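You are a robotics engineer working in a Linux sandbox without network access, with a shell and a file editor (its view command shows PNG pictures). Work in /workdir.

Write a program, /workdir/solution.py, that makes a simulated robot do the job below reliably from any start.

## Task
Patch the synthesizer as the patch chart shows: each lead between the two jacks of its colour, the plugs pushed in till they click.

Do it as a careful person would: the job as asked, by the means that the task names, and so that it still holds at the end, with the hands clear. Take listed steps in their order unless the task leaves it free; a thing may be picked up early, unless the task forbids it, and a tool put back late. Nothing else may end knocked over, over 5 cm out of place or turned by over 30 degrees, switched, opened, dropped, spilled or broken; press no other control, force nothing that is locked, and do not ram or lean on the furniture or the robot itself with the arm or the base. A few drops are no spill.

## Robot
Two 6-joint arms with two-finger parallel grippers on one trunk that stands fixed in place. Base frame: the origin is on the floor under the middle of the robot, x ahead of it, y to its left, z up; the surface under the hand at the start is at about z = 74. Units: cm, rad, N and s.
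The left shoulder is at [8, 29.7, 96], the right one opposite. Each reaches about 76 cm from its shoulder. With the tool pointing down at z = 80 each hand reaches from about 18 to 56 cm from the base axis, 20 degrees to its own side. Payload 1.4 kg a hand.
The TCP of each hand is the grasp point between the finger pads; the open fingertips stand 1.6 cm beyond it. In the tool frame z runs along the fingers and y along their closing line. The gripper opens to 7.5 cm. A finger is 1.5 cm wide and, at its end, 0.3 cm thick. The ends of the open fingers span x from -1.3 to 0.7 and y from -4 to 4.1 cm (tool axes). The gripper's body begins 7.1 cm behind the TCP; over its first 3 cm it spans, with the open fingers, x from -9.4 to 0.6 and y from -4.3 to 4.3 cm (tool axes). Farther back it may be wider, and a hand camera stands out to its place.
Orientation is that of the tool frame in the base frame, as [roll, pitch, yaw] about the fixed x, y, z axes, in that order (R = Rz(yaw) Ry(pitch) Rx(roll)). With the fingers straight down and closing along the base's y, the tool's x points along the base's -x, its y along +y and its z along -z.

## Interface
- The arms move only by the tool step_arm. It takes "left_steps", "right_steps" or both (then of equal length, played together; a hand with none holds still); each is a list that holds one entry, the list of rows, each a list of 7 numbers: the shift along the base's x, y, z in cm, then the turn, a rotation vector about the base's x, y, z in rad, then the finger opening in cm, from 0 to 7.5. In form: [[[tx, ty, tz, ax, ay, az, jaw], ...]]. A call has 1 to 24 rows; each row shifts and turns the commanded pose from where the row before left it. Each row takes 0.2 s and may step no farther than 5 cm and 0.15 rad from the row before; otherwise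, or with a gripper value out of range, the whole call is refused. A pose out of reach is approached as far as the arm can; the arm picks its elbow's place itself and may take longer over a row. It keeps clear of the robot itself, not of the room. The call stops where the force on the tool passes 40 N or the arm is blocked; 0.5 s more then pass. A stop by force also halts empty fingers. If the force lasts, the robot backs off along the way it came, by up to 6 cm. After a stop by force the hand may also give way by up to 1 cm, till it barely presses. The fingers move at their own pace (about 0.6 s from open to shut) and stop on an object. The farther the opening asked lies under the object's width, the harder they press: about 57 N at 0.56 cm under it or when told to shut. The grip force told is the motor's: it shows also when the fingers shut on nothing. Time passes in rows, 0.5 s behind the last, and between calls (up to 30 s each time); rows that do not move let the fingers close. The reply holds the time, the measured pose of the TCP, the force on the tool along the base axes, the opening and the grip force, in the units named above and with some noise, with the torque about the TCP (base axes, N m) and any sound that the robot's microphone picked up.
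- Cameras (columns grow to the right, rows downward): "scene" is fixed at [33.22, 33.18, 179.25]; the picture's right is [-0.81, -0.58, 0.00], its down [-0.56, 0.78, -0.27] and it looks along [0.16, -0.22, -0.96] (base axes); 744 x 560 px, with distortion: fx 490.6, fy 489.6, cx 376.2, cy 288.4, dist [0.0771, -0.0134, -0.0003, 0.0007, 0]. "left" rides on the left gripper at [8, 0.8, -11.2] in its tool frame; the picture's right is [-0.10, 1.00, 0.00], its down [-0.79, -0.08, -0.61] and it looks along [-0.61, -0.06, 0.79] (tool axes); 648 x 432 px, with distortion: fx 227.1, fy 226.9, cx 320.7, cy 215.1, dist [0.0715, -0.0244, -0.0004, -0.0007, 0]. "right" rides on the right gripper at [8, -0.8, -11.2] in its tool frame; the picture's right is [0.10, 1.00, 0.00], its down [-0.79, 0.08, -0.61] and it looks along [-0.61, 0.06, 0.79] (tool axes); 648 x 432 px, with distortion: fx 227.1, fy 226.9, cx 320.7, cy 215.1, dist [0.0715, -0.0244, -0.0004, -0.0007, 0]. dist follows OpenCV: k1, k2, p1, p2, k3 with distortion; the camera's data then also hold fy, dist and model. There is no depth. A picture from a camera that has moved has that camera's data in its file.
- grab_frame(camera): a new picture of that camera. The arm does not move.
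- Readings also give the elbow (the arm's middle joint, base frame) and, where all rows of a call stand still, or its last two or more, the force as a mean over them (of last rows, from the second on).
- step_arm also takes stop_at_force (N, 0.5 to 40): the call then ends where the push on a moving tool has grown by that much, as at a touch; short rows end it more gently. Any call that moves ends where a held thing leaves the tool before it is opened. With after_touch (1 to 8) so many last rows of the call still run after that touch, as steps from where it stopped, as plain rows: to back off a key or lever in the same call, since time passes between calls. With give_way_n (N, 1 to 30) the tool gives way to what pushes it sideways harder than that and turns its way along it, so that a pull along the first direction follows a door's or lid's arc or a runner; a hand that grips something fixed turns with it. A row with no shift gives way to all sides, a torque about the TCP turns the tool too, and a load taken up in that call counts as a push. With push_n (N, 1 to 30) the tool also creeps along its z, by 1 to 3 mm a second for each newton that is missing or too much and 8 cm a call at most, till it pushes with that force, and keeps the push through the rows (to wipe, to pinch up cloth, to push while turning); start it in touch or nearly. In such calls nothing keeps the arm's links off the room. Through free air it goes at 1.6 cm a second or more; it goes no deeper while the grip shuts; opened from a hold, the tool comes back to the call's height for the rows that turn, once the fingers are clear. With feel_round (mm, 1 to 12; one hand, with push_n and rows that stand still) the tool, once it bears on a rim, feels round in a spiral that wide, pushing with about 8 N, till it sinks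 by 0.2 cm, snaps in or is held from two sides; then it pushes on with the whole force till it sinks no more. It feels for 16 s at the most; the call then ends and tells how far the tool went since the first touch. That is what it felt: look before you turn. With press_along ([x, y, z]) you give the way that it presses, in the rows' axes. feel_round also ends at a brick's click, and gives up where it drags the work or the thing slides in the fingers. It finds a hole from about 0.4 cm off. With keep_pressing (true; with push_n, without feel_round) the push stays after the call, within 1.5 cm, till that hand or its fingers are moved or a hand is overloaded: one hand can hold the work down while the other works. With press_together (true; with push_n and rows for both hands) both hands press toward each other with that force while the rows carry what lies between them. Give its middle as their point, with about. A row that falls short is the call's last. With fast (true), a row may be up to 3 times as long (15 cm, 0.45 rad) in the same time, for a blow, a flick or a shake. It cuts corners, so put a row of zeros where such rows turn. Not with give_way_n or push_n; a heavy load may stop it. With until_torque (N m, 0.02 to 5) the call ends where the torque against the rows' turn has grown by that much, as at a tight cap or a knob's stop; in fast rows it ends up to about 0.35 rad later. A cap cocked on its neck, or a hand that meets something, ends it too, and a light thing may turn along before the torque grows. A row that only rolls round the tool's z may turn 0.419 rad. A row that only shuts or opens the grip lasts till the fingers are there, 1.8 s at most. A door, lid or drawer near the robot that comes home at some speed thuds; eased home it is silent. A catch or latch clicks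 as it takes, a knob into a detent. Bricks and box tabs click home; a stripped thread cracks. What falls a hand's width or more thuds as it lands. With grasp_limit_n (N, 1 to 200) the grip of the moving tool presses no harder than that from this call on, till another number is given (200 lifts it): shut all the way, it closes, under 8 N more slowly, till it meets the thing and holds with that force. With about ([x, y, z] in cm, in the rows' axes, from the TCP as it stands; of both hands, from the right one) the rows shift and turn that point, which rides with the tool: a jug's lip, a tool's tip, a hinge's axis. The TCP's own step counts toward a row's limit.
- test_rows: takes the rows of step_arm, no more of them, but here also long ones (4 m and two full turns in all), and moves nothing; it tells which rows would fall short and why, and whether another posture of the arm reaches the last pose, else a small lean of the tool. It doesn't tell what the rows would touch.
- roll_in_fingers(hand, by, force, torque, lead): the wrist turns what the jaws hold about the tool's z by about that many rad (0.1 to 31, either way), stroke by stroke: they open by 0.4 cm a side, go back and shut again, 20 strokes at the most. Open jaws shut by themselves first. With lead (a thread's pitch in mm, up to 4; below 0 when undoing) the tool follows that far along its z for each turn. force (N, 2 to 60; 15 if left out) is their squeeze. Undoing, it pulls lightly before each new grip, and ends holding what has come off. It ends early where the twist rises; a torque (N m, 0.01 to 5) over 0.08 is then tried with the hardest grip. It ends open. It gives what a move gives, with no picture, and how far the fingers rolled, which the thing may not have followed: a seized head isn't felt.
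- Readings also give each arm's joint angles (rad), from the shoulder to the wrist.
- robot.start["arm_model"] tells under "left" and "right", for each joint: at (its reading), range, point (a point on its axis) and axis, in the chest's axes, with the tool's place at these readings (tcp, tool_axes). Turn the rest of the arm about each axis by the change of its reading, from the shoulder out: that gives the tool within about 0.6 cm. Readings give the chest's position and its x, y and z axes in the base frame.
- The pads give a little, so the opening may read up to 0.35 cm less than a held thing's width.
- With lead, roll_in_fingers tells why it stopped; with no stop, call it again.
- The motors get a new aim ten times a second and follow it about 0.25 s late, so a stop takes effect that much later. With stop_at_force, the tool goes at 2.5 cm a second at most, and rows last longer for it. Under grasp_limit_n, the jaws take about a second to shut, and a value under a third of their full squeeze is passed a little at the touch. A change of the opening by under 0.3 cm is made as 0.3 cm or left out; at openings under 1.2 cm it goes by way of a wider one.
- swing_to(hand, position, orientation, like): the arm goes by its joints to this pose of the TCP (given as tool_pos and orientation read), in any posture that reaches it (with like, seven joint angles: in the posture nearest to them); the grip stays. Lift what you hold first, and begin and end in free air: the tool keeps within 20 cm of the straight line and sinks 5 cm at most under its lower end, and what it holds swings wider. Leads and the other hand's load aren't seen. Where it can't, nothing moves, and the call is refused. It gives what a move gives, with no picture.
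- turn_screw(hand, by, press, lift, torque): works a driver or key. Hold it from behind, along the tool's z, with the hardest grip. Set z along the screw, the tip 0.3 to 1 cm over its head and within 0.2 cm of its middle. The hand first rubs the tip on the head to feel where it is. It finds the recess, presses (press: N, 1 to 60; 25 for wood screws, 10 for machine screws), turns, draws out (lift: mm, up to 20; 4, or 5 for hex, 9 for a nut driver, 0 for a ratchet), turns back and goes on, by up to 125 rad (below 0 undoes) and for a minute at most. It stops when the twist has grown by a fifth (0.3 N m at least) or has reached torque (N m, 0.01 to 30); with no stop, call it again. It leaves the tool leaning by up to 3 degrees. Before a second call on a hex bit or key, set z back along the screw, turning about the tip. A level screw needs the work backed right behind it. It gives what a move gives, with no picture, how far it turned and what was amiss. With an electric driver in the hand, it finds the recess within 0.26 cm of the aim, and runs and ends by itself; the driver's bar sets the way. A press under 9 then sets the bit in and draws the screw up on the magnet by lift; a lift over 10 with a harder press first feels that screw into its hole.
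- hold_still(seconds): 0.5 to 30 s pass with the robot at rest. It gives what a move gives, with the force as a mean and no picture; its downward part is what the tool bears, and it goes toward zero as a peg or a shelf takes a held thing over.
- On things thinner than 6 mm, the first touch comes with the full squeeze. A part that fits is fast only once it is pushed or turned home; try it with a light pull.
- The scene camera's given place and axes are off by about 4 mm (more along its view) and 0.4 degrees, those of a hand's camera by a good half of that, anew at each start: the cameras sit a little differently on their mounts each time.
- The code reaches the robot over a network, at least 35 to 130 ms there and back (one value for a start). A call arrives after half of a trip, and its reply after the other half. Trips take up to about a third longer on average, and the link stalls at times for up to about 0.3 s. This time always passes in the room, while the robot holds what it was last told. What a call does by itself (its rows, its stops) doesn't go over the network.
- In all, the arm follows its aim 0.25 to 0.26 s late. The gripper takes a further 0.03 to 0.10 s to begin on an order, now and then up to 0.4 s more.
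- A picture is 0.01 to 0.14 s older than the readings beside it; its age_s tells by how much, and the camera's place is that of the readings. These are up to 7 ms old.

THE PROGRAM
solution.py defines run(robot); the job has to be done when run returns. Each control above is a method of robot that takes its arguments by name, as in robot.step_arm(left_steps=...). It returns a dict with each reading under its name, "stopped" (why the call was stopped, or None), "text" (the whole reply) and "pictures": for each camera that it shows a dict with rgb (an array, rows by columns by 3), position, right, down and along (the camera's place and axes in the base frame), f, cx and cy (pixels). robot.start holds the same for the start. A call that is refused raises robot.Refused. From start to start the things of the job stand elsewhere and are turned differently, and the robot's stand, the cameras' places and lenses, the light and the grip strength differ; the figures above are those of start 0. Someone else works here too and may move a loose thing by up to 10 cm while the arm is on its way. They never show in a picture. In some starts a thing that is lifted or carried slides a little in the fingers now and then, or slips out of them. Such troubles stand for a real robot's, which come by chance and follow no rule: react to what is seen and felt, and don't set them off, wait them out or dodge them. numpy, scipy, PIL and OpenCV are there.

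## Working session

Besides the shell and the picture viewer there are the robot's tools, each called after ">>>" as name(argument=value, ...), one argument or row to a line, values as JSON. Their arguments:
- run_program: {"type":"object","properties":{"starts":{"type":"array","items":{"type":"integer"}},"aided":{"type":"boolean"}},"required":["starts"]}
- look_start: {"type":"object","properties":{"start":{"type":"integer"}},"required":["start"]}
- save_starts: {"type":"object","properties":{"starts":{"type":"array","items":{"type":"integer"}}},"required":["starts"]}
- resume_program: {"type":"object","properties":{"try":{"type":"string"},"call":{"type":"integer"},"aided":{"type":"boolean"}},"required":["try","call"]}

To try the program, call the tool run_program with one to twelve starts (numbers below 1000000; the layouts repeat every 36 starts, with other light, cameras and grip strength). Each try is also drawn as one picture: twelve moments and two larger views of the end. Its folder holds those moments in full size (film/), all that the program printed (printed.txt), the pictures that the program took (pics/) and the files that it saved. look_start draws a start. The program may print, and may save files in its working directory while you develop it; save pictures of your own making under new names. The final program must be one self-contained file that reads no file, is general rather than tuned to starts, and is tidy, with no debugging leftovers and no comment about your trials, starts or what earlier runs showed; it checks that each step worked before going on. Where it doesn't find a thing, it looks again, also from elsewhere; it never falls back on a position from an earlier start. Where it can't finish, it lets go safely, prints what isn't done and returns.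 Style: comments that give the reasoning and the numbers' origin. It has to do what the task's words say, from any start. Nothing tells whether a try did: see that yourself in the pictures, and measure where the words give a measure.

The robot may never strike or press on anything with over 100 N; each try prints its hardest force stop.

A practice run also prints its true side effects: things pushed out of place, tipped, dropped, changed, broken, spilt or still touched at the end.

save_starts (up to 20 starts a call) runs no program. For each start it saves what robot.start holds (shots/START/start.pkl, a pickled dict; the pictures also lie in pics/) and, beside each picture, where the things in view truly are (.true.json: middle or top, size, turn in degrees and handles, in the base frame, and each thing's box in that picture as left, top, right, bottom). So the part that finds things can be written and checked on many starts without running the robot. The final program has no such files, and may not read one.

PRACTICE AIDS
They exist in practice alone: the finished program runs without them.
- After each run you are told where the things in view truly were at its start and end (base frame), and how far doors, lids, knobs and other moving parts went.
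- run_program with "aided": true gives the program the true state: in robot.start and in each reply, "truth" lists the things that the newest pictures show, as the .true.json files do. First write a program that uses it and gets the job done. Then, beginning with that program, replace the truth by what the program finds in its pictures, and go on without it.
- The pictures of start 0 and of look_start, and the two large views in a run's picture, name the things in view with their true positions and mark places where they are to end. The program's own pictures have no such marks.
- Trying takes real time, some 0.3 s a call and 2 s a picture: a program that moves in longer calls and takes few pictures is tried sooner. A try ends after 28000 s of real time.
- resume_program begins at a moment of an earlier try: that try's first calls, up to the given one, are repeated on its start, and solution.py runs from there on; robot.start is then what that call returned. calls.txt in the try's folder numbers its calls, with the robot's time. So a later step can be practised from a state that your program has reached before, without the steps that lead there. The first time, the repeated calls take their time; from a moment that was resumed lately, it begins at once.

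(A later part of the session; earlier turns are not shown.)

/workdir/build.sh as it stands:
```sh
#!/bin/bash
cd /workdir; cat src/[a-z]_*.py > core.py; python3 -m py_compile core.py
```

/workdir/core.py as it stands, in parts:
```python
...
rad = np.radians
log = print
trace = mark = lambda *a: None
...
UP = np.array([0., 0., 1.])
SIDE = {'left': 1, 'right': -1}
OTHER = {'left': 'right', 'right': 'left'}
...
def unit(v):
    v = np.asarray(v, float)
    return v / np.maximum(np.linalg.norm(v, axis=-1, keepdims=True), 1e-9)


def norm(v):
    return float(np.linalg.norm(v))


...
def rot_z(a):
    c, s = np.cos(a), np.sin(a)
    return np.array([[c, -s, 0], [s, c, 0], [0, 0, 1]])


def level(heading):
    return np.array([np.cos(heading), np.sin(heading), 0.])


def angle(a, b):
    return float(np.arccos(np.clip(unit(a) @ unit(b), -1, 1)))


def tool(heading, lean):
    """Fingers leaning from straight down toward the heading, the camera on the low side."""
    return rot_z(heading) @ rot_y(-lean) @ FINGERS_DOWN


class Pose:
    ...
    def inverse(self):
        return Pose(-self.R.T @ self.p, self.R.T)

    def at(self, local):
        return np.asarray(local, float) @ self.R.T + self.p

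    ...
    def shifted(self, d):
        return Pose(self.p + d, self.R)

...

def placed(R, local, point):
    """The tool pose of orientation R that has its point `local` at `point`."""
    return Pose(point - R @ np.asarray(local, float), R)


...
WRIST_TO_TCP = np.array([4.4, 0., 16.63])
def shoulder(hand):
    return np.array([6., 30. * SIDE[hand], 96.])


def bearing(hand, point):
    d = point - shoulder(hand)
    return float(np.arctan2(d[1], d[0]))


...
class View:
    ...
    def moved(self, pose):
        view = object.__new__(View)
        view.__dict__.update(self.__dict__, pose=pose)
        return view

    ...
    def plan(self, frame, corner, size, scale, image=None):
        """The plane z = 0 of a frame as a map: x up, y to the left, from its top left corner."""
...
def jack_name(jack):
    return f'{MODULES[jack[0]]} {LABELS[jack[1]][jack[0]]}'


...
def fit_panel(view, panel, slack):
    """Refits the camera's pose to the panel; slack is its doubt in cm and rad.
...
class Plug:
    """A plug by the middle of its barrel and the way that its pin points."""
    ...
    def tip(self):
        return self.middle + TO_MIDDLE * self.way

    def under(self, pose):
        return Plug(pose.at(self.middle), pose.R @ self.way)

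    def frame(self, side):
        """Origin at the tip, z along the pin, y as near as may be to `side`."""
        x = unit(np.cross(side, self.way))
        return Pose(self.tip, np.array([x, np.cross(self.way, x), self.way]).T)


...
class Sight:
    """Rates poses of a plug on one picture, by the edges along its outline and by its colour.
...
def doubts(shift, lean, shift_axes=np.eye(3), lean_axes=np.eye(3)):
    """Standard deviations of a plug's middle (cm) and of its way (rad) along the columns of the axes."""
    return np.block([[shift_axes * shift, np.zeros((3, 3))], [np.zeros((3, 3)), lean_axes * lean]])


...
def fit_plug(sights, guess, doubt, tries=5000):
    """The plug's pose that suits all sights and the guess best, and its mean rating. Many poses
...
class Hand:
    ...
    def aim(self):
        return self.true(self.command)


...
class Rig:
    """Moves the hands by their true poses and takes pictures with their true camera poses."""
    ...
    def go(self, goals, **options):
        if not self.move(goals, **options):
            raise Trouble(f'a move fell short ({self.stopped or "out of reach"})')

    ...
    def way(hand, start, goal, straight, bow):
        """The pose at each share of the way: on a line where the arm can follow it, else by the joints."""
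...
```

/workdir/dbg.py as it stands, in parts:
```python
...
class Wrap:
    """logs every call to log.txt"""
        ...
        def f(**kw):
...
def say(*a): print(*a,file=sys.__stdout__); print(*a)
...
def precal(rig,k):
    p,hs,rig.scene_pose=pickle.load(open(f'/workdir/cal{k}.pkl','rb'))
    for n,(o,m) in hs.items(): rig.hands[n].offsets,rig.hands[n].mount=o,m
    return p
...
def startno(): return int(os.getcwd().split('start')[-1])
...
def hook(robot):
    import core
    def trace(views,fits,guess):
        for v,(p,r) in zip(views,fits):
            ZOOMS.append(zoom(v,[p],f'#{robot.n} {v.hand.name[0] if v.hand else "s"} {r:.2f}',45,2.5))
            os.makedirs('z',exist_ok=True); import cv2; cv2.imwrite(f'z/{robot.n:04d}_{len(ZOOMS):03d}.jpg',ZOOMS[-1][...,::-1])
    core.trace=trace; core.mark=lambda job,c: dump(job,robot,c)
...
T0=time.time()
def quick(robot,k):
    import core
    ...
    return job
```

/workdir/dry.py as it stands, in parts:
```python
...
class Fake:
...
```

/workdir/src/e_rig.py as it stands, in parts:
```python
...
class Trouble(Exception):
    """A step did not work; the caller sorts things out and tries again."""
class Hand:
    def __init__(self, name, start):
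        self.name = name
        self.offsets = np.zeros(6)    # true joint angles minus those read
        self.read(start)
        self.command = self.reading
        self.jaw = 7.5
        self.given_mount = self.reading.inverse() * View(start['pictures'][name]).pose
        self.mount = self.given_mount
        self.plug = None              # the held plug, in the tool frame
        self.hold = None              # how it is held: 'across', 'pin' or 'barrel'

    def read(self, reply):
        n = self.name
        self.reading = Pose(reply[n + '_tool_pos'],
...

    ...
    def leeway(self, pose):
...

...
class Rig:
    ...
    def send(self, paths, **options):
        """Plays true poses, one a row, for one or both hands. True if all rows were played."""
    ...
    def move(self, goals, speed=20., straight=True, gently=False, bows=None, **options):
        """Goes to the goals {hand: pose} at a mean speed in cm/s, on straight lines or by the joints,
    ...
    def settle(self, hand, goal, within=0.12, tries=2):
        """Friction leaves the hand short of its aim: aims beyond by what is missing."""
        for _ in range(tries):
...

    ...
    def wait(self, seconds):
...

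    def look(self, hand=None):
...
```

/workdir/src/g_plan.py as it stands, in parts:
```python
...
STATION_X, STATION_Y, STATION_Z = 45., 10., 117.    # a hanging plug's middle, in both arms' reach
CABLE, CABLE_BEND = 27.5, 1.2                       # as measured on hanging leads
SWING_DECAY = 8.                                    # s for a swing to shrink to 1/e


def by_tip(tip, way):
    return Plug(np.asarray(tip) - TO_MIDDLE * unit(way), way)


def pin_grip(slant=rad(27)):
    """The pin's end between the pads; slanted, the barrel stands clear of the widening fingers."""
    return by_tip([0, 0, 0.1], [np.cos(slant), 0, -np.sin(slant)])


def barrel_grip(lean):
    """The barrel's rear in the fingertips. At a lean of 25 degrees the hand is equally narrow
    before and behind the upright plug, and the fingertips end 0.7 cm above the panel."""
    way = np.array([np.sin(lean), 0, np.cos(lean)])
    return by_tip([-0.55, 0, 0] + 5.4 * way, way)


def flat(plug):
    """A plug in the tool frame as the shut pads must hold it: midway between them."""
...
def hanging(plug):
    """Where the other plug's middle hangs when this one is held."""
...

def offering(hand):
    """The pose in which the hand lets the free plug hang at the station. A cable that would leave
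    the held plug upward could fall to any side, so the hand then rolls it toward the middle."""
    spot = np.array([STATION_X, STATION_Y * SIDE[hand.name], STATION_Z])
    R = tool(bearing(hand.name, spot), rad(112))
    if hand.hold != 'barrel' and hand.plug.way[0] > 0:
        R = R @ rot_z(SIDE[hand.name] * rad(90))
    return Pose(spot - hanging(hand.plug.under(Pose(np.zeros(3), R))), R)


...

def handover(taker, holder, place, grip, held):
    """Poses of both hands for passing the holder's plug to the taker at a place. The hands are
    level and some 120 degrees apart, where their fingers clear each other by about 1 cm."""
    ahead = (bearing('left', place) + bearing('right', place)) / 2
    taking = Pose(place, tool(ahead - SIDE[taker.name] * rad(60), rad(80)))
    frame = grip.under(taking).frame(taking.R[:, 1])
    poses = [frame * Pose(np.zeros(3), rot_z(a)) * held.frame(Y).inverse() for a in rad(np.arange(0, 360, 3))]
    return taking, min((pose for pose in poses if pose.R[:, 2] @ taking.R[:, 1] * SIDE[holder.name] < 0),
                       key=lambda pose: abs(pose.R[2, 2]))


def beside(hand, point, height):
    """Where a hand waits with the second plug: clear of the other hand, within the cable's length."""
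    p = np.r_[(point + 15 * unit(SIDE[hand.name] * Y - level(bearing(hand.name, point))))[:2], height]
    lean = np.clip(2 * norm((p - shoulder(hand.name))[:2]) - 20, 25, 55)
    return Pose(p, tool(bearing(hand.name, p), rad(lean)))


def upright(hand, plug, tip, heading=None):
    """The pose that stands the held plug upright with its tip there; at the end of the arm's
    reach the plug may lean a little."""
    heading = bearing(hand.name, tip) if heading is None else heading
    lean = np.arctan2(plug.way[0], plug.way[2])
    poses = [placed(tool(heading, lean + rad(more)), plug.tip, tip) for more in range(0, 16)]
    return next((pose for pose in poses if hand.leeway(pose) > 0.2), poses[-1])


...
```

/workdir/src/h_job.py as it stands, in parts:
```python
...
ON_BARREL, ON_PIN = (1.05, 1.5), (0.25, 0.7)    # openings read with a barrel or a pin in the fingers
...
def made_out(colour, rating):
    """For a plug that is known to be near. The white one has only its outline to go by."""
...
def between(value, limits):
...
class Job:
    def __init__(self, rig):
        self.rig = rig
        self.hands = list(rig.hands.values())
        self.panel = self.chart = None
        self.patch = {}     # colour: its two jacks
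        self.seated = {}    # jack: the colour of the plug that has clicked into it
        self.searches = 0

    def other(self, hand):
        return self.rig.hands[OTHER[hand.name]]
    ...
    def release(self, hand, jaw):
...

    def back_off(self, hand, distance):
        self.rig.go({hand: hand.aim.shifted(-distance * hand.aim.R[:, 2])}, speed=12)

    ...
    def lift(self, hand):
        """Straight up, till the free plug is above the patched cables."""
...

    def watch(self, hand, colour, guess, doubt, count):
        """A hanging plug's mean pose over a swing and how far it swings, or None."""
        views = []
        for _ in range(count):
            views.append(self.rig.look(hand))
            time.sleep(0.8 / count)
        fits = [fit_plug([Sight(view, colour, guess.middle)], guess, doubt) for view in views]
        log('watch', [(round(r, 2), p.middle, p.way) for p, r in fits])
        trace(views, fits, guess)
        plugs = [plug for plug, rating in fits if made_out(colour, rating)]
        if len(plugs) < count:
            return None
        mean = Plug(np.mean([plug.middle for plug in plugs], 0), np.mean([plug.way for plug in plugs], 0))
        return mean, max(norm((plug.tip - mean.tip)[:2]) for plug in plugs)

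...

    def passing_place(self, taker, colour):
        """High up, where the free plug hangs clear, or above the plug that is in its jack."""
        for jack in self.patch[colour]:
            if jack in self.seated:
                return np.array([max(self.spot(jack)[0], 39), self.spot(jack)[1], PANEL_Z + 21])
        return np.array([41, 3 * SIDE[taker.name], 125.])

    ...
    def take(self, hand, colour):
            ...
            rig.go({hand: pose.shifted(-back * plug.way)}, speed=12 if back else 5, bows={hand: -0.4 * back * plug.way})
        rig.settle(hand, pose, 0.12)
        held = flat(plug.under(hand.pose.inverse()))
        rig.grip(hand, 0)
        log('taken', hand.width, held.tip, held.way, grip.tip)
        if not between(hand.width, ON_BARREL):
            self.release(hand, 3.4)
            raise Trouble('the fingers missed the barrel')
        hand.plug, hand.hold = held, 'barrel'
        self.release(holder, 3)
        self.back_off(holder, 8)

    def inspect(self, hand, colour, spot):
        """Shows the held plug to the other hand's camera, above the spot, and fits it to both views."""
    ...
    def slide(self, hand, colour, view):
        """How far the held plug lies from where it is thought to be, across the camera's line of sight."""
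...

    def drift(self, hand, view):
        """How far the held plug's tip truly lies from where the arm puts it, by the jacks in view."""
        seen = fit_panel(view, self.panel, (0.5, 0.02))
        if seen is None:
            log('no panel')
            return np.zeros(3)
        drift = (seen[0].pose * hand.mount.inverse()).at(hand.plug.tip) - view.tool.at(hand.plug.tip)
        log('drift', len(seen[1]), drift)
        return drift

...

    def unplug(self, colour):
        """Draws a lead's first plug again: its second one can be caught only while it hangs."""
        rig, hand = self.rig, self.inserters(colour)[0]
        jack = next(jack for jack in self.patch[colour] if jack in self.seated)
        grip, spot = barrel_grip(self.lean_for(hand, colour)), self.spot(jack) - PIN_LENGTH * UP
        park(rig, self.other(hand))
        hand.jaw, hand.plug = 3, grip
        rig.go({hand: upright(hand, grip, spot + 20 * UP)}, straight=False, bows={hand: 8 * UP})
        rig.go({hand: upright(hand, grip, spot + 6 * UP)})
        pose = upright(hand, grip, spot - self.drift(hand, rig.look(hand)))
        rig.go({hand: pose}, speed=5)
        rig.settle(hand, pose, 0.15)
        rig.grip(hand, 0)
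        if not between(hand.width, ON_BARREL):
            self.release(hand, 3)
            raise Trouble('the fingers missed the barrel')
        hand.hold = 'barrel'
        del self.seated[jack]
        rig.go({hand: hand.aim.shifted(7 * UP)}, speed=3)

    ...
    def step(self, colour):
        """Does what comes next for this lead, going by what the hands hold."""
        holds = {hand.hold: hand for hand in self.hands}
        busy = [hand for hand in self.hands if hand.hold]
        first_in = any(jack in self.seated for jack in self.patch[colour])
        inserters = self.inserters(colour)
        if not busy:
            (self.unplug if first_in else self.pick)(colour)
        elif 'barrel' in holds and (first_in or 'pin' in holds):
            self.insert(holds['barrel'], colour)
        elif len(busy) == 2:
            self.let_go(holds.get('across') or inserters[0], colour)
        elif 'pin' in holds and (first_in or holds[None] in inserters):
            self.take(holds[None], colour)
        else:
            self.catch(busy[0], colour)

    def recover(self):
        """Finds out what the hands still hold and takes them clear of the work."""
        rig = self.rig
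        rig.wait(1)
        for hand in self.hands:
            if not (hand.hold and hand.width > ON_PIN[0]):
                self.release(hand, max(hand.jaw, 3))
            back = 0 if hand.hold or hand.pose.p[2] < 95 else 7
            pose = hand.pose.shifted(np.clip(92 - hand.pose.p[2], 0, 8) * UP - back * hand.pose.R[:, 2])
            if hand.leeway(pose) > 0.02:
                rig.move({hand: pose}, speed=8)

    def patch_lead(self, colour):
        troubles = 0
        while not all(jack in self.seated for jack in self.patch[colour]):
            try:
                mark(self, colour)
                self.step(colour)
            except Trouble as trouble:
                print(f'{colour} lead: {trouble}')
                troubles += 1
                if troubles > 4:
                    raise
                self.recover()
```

```bash
cd /workdir; cp -r src old/src_ctx3; python3 - <<'E'
import re
p='src/g_plan.py'; s=open(p).read()
a=s.index('def pin_grip'); b=s.index('def barrel_grip')
s=s[:a]+'''def pin_grip(slant=rad(27)):
    """The pin's end between the pads; slanted, the barrel stands clear of the widening fingers."""
    return by_tip([0.1, 0, -0.1], [np.cos(slant), 0, -np.sin(slant)])


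'''+s[b:]
a=s.index('def offering'); b=s.index('def handover')
s=s[:a]+'''def first_reachable(hand, poses, leeway=0.06):
    return next((pose for pose in poses if hand.leeway(pose) > leeway), None) or max(poses, key=hand.leeway)


def offering(hand, twist):
    """The pose in which the hand lets the free plug hang at the station. A cable that would leave
    the held plug upward could fall to any side, so the hand then rolls it toward the middle."""
    spot = np.array([STATION_X, STATION_Y * SIDE[hand.name], STATION_Z])
    poses = []
    for share in (1, 0.7, 0.4, 0):
        R = tool(bearing(hand.name, spot) + share * twist, rad(112))
        if hand.hold != 'barrel' and hand.plug.way[0] > 0:
            R = R @ rot_z(SIDE[hand.name] * rad(90))
        poses.append(Pose(spot - hanging(hand.plug.under(Pose(np.zeros(3), R))), R))
    return first_reachable(hand, poses)


def facing(hand, point, distance, heading, lean=84):
    """The hand's camera looks at the point past the fingers: nearly level, so that the wall is
    behind it, or from higher up where the wrist cannot bend so far."""
    camera = hand.mount.p + distance * unit([-0.2, 0, 1])
    return first_reachable(hand, [placed(tool(heading, rad(less)), camera, point) for less in range(lean, 20, -6)])


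def plan_catch(hand, plug):
    """The pose that takes a hanging plug by its pin. A bent cable may tilt the plug by 50 degrees;
    the hand follows by its roll, and comes from a side where it need not lean far."""
    plans = []
    for slant in range(12, 43, 5):
        for aside in range(-60, 61, 15):
            side = level(bearing(hand.name, plug.middle) + rad(90 + aside))
            pose = plug.frame(side) * pin_grip(rad(slant)).frame(Y).inverse()
            lean = np.degrees(angle(pose.R[:, 2], -UP))
            if min(hand.leeway(pose * Pose(at, np.eye(3))) for at in (np.zeros(3), *CATCH_STANDS[hand.name])) > 0.08:
                plans.append((((slant - 27) / 10) ** 2 + (aside / 40) ** 2 + ((lean - 105) / 30) ** 2, pose))
    if not plans:
        raise Trouble('the plug hangs out of reach')
    return min(plans, key=lambda plan: plan[0])[1]


'''+s[b:]
s=s.replace('''SWING_DECAY = 8.                                    # s for a swing to shrink to 1/e
''','''SWING_DECAY = 8.                                    # s for a swing to shrink to 1/e
# Two places in the catching pose's frame for a close stereo pair: aside, and on the way in.
CATCH_STANDS = {name: np.array([[-3, 8. * side, -6], [-3, 0, -6]]) for name, side in SIDE.items()}
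''')
s=s.replace('''    lean = np.clip(2 * norm((p - shoulder(hand.name))[:2]) - 20, 25, 55)
    return Pose(p, tool(bearing(hand.name, p), rad(lean)))
''','''    lean = np.clip(2 * norm((p - shoulder(hand.name))[:2]) - 20, 25, 55)
    return first_reachable(hand, [Pose(p, tool(bearing(hand.name, p), rad(lean - less))) for less in range(0, 50, 5)])
''')
s=s.replace('''    poses = [placed(tool(heading, lean + rad(more)), plug.tip, tip) for more in range(0, 16)]
    return next((pose for pose in poses if hand.leeway(pose) > 0.2), poses[-1])
''','''    return first_reachable(hand, [placed(tool(heading, lean + rad(more)), plug.tip, tip) for more in range(16)], 0.2)
''')
open(p,'w').write(s)

p='src/h_job.py'; s=open(p).read()
a=s.index('    def watch('); b=s.index('    def passing_place')
s=s[:a]+'''    def locate(self, views, colour, guess, doubt, tries=5000):
        plug, rating = fit_plug([Sight(view, colour, guess.middle) for view in views], guess, doubt, tries)
        log('locate', round(rating, 2), plug.tip, plug.way)
        trace(views, [(plug, rating)] * len(views), guess)
        if not made_out(colour, rating):
            raise Trouble('the hanging plug is not to be seen')
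        return plug

    def await_rest(self, hand, colour, plug):
        """Waits till the hanging plug swings by no more than a millimetre or two; gives a picture of it."""
        for _ in range(4):
            views = []
            for _ in range(3):
                views.append(self.rig.look(hand))
                time.sleep(0.25)    # a swing takes about a second
            places = np.array([self.locate([view], colour, plug, doubts([1.2, 1.2, 0], [0, 0, 0]), 1500).middle
                               for view in views])
            swing = np.linalg.norm(places - places.mean(0), axis=1).max()
            log('swing', swing)
            if swing < 0.15:
                return views[-1]
            self.rig.wait(SWING_DECAY * np.log(swing / 0.1))
            if swing < 0.5:
                break
        return self.rig.look(hand)

    def catch(self, holder, colour):
        """The other hand catches the plug that hangs from the holder, by its pin."""
        rig, hand = self.rig, self.other(holder)
        # After a miss the holder turns and the catcher looks from another height.
        twist, lean = ((0, 84), (0.7, 100), (-0.7, 66))[self.troubles % 3]
        pose = offering(holder, twist)
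        plug = Plug(hanging(holder.plug.under(pose)) + 2.5 * UP, -UP)    # a kinked cable hangs higher
        headings = bearing(hand.name, plug.middle) + SIDE[hand.name] * np.array([0.25, -0.6])
        hand.jaw = 5
        if holder.pose.p[2] < 120:
            self.lift(holder)
        rig.go({holder: pose, hand: facing(hand, plug.middle, 27, headings[0], lean)}, gently=True)
        views = [rig.look(hand)]
        rig.go({hand: facing(hand, plug.middle, 27, headings[1], lean)}, straight=False)
        views.append(rig.look(hand))
        plug = self.locate(views, colour, plug, doubts([2.5, 2.5, 2], [0.35, 0.35, 0]), 20000)
        # Those views give the tilt. The arm's errors cancel only in views from near the grip.
        pose = plan_catch(hand, plug)
        stands = [pose * Pose(at, np.eye(3)) for at in CATCH_STANDS[hand.name]]
        rig.go({hand: stands[0]}, speed=15)
        views = [self.await_rest(hand, colour, plug)]
        rig.go({hand: stands[1]}, speed=10)
        views.append(rig.look(hand))
        seen = self.locate(views, colour, plug, doubts([0.8, 0.8, 0.6], [0.04, 0.04, 0.04]))
        log('moved', (seen.tip - plug.tip) @ pose.R, 'lean', np.degrees(angle(pose.R[:, 2], -UP)))
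        pose = pose.shifted(seen.tip - plug.tip)
        rig.go({hand: pose}, speed=6)
        rig.settle(hand, pose, 0.2)
        held = flat(seen.under(hand.pose.inverse()))
        rig.grip(hand, 0)
        log('caught', hand.width)
        if not between(hand.width, ON_PIN):
            self.release(hand, 5)
            self.back_off(hand, 7)
            raise Trouble('the fingers missed the pin')
        hand.plug, hand.hold = held, 'pin'

'''+s[b:]
a=s.index('    def drift('); b=s.index('    def unplug')
s=s[:a]+'''    def panel_view(self, hand):
        """A picture of the hand's camera, its pose set right by the jacks in view."""
        view = self.rig.look(hand)
        seen = fit_panel(view, self.panel, (0.5, 0.02))
        if seen:
            hand.drift = seen[0].pose * view.pose.inverse()
        log('drift', len(seen[1]) if seen else 'no panel', hand.drift.at(hand.pose.p) - hand.pose.p)
        view = view.moved(hand.drift * view.pose)
        view.tool = hand.drift * view.tool
        return view

    def steer(self, hand, view, point):
        """Brings the held plug's tip to the point, by pictures; friction makes it take a few steps."""
        for _ in range(4):
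            error = point - view.tool.at(hand.plug.tip)
            log('steer', error)
            if norm(error[:2]) < 0.1 and abs(error[2]) < 0.3:
                break
            self.rig.go({hand: hand.aim.shifted(error)}, speed=4)
            view = self.panel_view(hand)

    def touch(self, hand, colour, spot):
        """Sets the tip down on the jack. Lying in the panel's plane, it can there be placed by one
        picture; gives that picture and whether the tip is near enough to feel for the hole."""
        self.rig.send({hand: [hand.aim] * 6}, push_n=5, press_along=[0, 0, -1])
        self.check_holds()
        view = self.panel_view(hand)
        guess = hand.plug.under(view.tool)
        height = guess.tip[2] - spot[2]
        guess = Plug(guess.middle - height * UP, guess.way)
        plug, rating = fit_plug([Sight(view, colour, guess.middle, (0, 6.2))], guess,
                                doubts([0.3, 0.3, 0], [0.03, 0.03, 0]), 1500)
        R = rot_z(bearing(hand.name, spot))
        log('touch', round(rating, 2), 'height', round(height, 2), 'model', (guess.tip - spot) @ R, 'seen', (plug.tip - spot) @ R, plug.way @ R)
        trace([view], [(plug, rating)], guess)
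        if not made_out(colour, rating) or norm((plug.tip - spot)[:2]) < 0.25:
            return view, True
        hand.plug = plug.under(view.tool.inverse())
        return view, False

    def push_home(self, hand, spot):
        """Feels for the hole and pushes the plug in. True once it has clicked."""
        rig, top = self.rig, hand.pose.p[2]
        rig.send({hand: [hand.aim] * 2}, push_n=22, feel_round=8, press_along=[0, 0, -1])
        log('pushed', round(top - hand.pose.p[2], 2), ((hand.drift * hand.pose).at(hand.plug.tip) - spot) @ rot_z(bearing(hand.name, spot)), rig.heard)
        if 'snap' in rig.heard:
            return True
        self.check_holds()
        sunk = top - hand.pose.p[2]
        if sunk < 1.2:
            return False
        # The fingertips have met the panel or a cable, or the plug is wedged askew. It stands by
        # itself now, so the fingers take it anew and higher up.
        standing = by_tip(hand.drift.inverse().at(spot - sunk * UP), -UP)
        grip = Plug(hand.plug.middle * (1 - Y) + 0.6 * hand.plug.way, hand.plug.way * (1 - Y))
        rig.grip(hand, 2.2)
        pose = hand.pose.shifted(0.6 * UP)
        rig.go({hand: pose}, speed=3)
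        rig.settle(hand, pose, 0.15)
        hand.plug = flat(standing.under(hand.pose.inverse()))
        rig.grip(hand, 0)
        self.check_holds()
        rig.send({hand: [hand.aim] * 12}, push_n=28, press_along=[0, 0, -1])
        log('pushed again', round(top - hand.pose.p[2], 2), rig.heard)
        return 'snap' in rig.heard

    def insert(self, hand, colour):
        rig, helper = self.rig, self.other(hand)
        jack = max((jack for jack in self.patch[colour] if jack not in self.seated),
                   key=lambda jack: norm(self.spot(jack) - shoulder(hand.name)))
        spot, heading = self.spot(jack), bearing(hand.name, self.spot(jack))
        if hand.pose.p[2] > 125:
            rig.go({hand: Pose(spot + 45 * UP - 4 * level(heading), tool(heading, rad(80))), helper: beside(helper, spot, 113)})
            rig.go({hand: placed(tool(heading, rad(50)), hand.plug.tip, spot + 17 * UP), helper: beside(helper, spot, 103)})
        elif self.doubted:
            self.inspect(hand, colour, spot)
        aside = beside(helper, spot, 96) if helper.hold else beside(helper, spot + 12 * SIDE[helper.name] * Y, 106)
        rig.go({hand: upright(hand, hand.plug, spot + 9 * UP), helper: aside})
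        hand.drift = Pose(np.zeros(3), np.eye(3))
        rig.go({hand: upright(hand, hand.plug, spot + 2.5 * UP)}, speed=10)
        view = self.panel_view(hand)
        if norm(self.slide(hand, colour, view)) > 0.4 and not self.doubted:
            self.doubted = True
            raise Trouble('the plug has shifted in the fingers')
        for _ in range(2):
            for _ in range(3):
                self.steer(hand, view, spot + 0.5 * UP)
                view, near = self.touch(hand, colour, spot)
                if near:
                    break
            if self.push_home(hand, spot):
                self.seated[jack], self.doubted = colour, False
                self.release(hand, 2.8)
                rig.go({hand: hand.aim.shifted(7 * UP)}, speed=10)
                return
            rig.go({hand: upright(hand, hand.plug, spot + 2 * UP)}, speed=5)
            view = self.panel_view(hand)
        self.doubted = True
        raise Trouble(f'the plug does not click into {jack_name(jack)}')

'''+s[b:]
s=s.replace('''        pose = upright(hand, grip, spot - self.drift(hand, rig.look(hand)))
''','''        hand.drift = Pose(np.zeros(3), np.eye(3))
        self.panel_view(hand)
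        pose = upright(hand, grip, hand.drift.inverse().at(spot))
''')
s=s.replace('''        self.searches = 0

    def other''','''        self.searches = self.troubles = 0
        self.doubted = False    # whether the plug to be pushed in has to be measured again

    def other''',1)
s=s.replace('''    def back_off(''','''    def check_holds(self):
        if any(hand.hold and hand.width < ON_PIN[0] for hand in self.hands):
            raise Trouble('a plug has slipped out of the fingers')

    def back_off(''',1)
s=s.replace('''        holds = {hand.hold: hand for hand in self.hands}
''','''        self.check_holds()
        holds = {hand.hold: hand for hand in self.hands}
''',1)
s=s.replace('''        hand.plug, hand.hold = held, 'barrel'
''','''        hand.plug, hand.hold, self.doubted = held, 'barrel', False
''',1)
a=s.index('    def recover(')
s=s[:a]+'''    def recover(self):
        """Finds out what the hands still hold and takes them clear of the work."""
        rig = self.rig
        rig.wait(1)
        for hand in self.hands:
            if not (hand.hold and hand.width > ON_PIN[0]):
                self.release(hand, max(hand.jaw, 3))
            pose = hand.pose.shifted(np.clip(93 - hand.pose.p[2], 0, 9) * UP)
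            if hand.pose.p[2] < 92 and hand.leeway(pose) > 0.02:
                rig.move({hand: pose}, speed=8)

    def patch_lead(self, colour):
        self.troubles = 0
        while not all(jack in self.seated for jack in self.patch[colour]):
            try:
                mark(self, colour)
                self.step(colour)
            except Trouble as trouble:
                print(f'{colour} lead: {trouble}')
                self.troubles += 1
                if self.troubles > 4:
                    raise
                self.recover()
'''
open(p,'w').write(s)
E
./build.sh; python3 - <<'E'
import sys; sys.path.insert(0,'/workdir')
from dry import *
r=Fake(0); rig=Rig(r); precal(rig,0)
for hn in SIDE:
    hand=rig.hands[hn]; holder=rig.hands[OTHER[hn]]
    for hold,pl in (('barrel',barrel_grip(rad(25))),('across',Plug([0,0,1],[1,0,0])),('across',Plug([0,0,1],[-1,0,0])),('pin',pin_grip())):
        holder.hold,holder.plug=hold,pl
        for twist,lean in ((0,84),(0.7,100),(-0.7,66)):
            pose=offering(holder,twist); plug=Plug(hanging(holder.plug.under(pose))+2.5*UP,-UP)
            hs=bearing(hand.name, plug.middle) + SIDE[hand.name] * np.array([0.25, -0.6])
            F=[facing(hand,plug.middle,27,h,lean) for h in hs]
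            print(hn,hold,twist,'%.2f'%holder.leeway(pose),pose.p,pose.R[:,2],[(round(hand.leeway(f),2),round(np.degrees(angle(f.R[:,2],-UP))),f.at(WRIST_TO_TCP*-1).round()) for f in F])
    for tilt in (0,25,50):
        out=[]
        for a in range(0,360,45):
            w=np.sin(rad(tilt))*level(rad(a))-np.cos(rad(tilt))*UP
            try: p=plan_catch(hand,Plug([47,-10*SIDE[hn],120],w)); out.append((round(np.degrees(angle(p.R[:,2],-UP))),round(np.degrees(np.arctan2(p.R[1,2],p.R[0,2])))))
            except Trouble: out.append(None)
        print(tilt,out)
E
```

```text
left barrel 0 0.56 [ 48.56  -8.17 143.45] [0.83 0.42 0.37] [(1.02, 84, array([ 18.,   5., 130.])), (0.38, 84, array([ 39.,  20., 130.]))]
left barrel 0.7 0.42 [ 46.55  -6.31 143.45] [0.36 0.86 0.37] [(0.85, 100, array([ 17.,   6., 121.])), (0.35, 100, array([ 39.,  22., 121.]))]
left barrel -0.7 0.42 [ 48.9  -10.9  143.45] [ 0.9  -0.21  0.37] [(-0.11, 66, array([ 22.,   3., 139.])), (-0.21, 66, array([ 40.,  16., 139.]))]
left across 0 0.54 [ 46.32 -14.61 143.74] [0.83 0.42 0.37] [(1.02, 84, array([ 18.,   5., 130.])), (0.38, 84, array([ 39.,  20., 130.]))]
left across 0.7 0.66 [ 48.98 -12.67 143.74] [0.36 0.86 0.37] [(0.85, 100, array([ 17.,   6., 121.])), (0.35, 100, array([ 39.,  22., 121.]))]
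left across -0.7 0.20 [ 44.   -14.68 143.74] [ 0.93 -0.01  0.37] [(-0.11, 66, array([ 22.,   3., 139.])), (-0.21, 66, array([ 40.,  16., 139.]))]
left across 0 0.31 [ 42.61 -11.23 148.42] [0.83 0.42 0.37] [(1.02, 84, array([ 18.,   5., 130.])), (0.38, 84, array([ 39.,  20., 130.]))]
left across 0.7 0.22 [ 43.47 -12.21 148.42] [0.53 0.76 0.37] [(0.85, 100, array([ 17.,   6., 121.])), (0.35, 100, array([ 39.,  22., 121.]))]
left across -0.7 0.22 [ 42.31  -9.96 148.42] [ 0.93 -0.01  0.37] [(-0.11, 66, array([ 22.,   3., 139.])), (-0.21, 66, array([ 40.,  16., 139.]))]
left pin 0 0.59 [ 45.33 -18.93 142.74] [0.83 0.42 0.37] [(1.02, 84, array([ 18.,   5., 130.])), (0.38, 84, array([ 39.,  20., 130.]))]
left pin 0.7 0.57 [ 51.01 -16.62 142.74] [0.36 0.86 0.37] [(0.85, 100, array([ 17.,   6., 121.])), (0.35, 100, array([ 39.,  22., 121.]))]
left pin -0.7 0.22 [ 41.09 -18.04 142.74] [ 0.93 -0.01  0.37] [(-0.11, 66, array([ 22.,   3., 139.])), (-0.21, 66, array([ 40.,  16., 139.]))]
0 [(117, -44), (117, -44), (117, -44), (117, -44), (117, -44), (117, -44), (117, -44), (117, -44)]
25 [(113, -82), (115, -56), (98, -52), (92, -44), (97, -37), (114, -32), (114, -24), None]
50 [(99, -99), (108, -66), (92, -34), (72, -45), (91, -55), (106, -23), (97, 10), None]
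right barrel 0 0.56 [ 48.56   8.17 143.45] [ 0.83 -0.42  0.37] [(0.92, 84, array([ 18.,  -6., 130.])), (0.47, 84, array([ 39., -21., 130.]))]
right barrel 0.7 0.42 [ 48.9   10.9  143.45] [0.9  0.21 0.37] [(0.84, 100, array([ 17.,  -7., 121.])), (0.45, 100, array([ 39., -22., 121.]))]
right barrel -0.7 0.42 [ 46.55   6.31 143.45] [ 0.36 -0.86  0.37] [(-0.07, 66, array([ 22.,  -3., 139.])), (-0.21, 66, array([ 40., -16., 139.]))]
right across 0 0.55 [ 46.32  14.61 143.74] [ 0.83 -0.42  0.37] [(0.92, 84, array([ 18.,  -6., 130.])), (0.47, 84, array([ 39., -21., 130.]))]
right across 0.7 0.22 [ 44.    14.68 143.74] [0.93 0.01 0.37] [(0.84, 100, array([ 17.,  -7., 121.])), (0.45, 100, array([ 39., -22., 121.]))]
right across -0.7 0.56 [ 48.98  12.67 143.74] [ 0.36 -0.86  0.37] [(-0.07, 66, array([ 22.,  -3., 139.])), (-0.21, 66, array([ 40., -16., 139.]))]
right across 0 0.31 [ 42.61  11.23 148.42] [ 0.83 -0.42  0.37] [(0.92, 84, array([ 18.,  -6., 130.])), (0.47, 84, array([ 39., -21., 130.]))]
right across 0.7 0.22 [ 42.31   9.96 148.42] [0.93 0.01 0.37] [(0.84, 100, array([ 17.,  -7., 121.])), (0.45, 100, array([ 39., -22., 121.]))]
right across -0.7 0.22 [ 43.47  12.21 148.42] [ 0.53 -0.76  0.37] [(-0.07, 66, array([ 22.,  -3., 139.])), (-0.21, 66, array([ 40., -16., 139.]))]
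right pin 0 0.60 [ 45.33  18.93 142.74] [ 0.83 -0.42  0.37] [(0.92, 84, array([ 18.,  -6., 130.])), (0.47, 84, array([ 39., -21., 130.]))]
right pin 0.7 0.23 [ 41.09  18.04 142.74] [0.93 0.01 0.37] [(0.84, 100, array([ 17.,  -7., 121.])), (0.45, 100, array([ 39., -22., 121.]))]
right pin -0.7 0.47 [ 51.01  16.62 142.74] [ 0.36 -0.86  0.37] [(-0.07, 66, array([ 22.,  -3., 139.])), (-0.21, 66, array([ 40., -16., 139.]))]
0 [(117, 44), (117, 44), (117, 44), (117, 44), (117, 44), (117, 44), (117, 44), (117, 44)]
25 [(113, 82), None, (112, 7), (114, 32), (97, 37), (92, 44), (98, 52), (115, 56)]
50 [(99, 99), None, (97, -10), (106, 23), (91, 55), (72, 45), (92, 34), (108, 66)]
```

```bash
cd /workdir; python3 - <<'E'
p='src/g_plan.py'; s=open(p).read()
s=s.replace("for slant in range(12, 43, 5):","for slant in range(2, 43, 5):").replace("for aside in range(-60, 61, 15):","for aside in range(-75, 76, 15):")
open(p,'w').write(s)
p='src/h_job.py'; s=open(p).read()
s=s.replace("(-0.7, 66))","(-0.7, 110))")
s=s.replace("        grip = Plug(hand.plug.middle * (1 - Y) + 0.6 * hand.plug.way, hand.plug.way * (1 - Y))\n","")
s=s.replace("hand.drift = Pose(np.zeros(3), np.eye(3))","hand.drift = SAME")
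open(p,'w').write(s)
p='src/a_geom.py'; s=open(p).read()
s=s.replace('''def placed(R, local''','''SAME = Pose(np.zeros(3), np.eye(3))


def placed(R, local''')
open(p,'w').write(s)
p='src/e_rig.py'; s=open(p).read()
s=s.replace('''        self.plug = None  ''','''        self.drift = SAME             # what is left of the pose's error, as last seen on the panel
        self.plug = None  ''')
open(p,'w').write(s)
E
./build.sh; cat > solution.py <<'E'
import sys; sys.path.insert(0,'/workdir')
from dbg import *
from core import *
FIRST='white green white red white yellow white blue white purple white pink'.split()
def run(robot):
    k=startno(); robot=Wrap(robot); hook(robot); job=quick(robot,k)
    try:
        job.patch_lead(FIRST[k])
    except Trouble as e: say('gave up',e); return
    say('done',robot.t,round(time.time()-T0))
E
```

```text
(no output)
```

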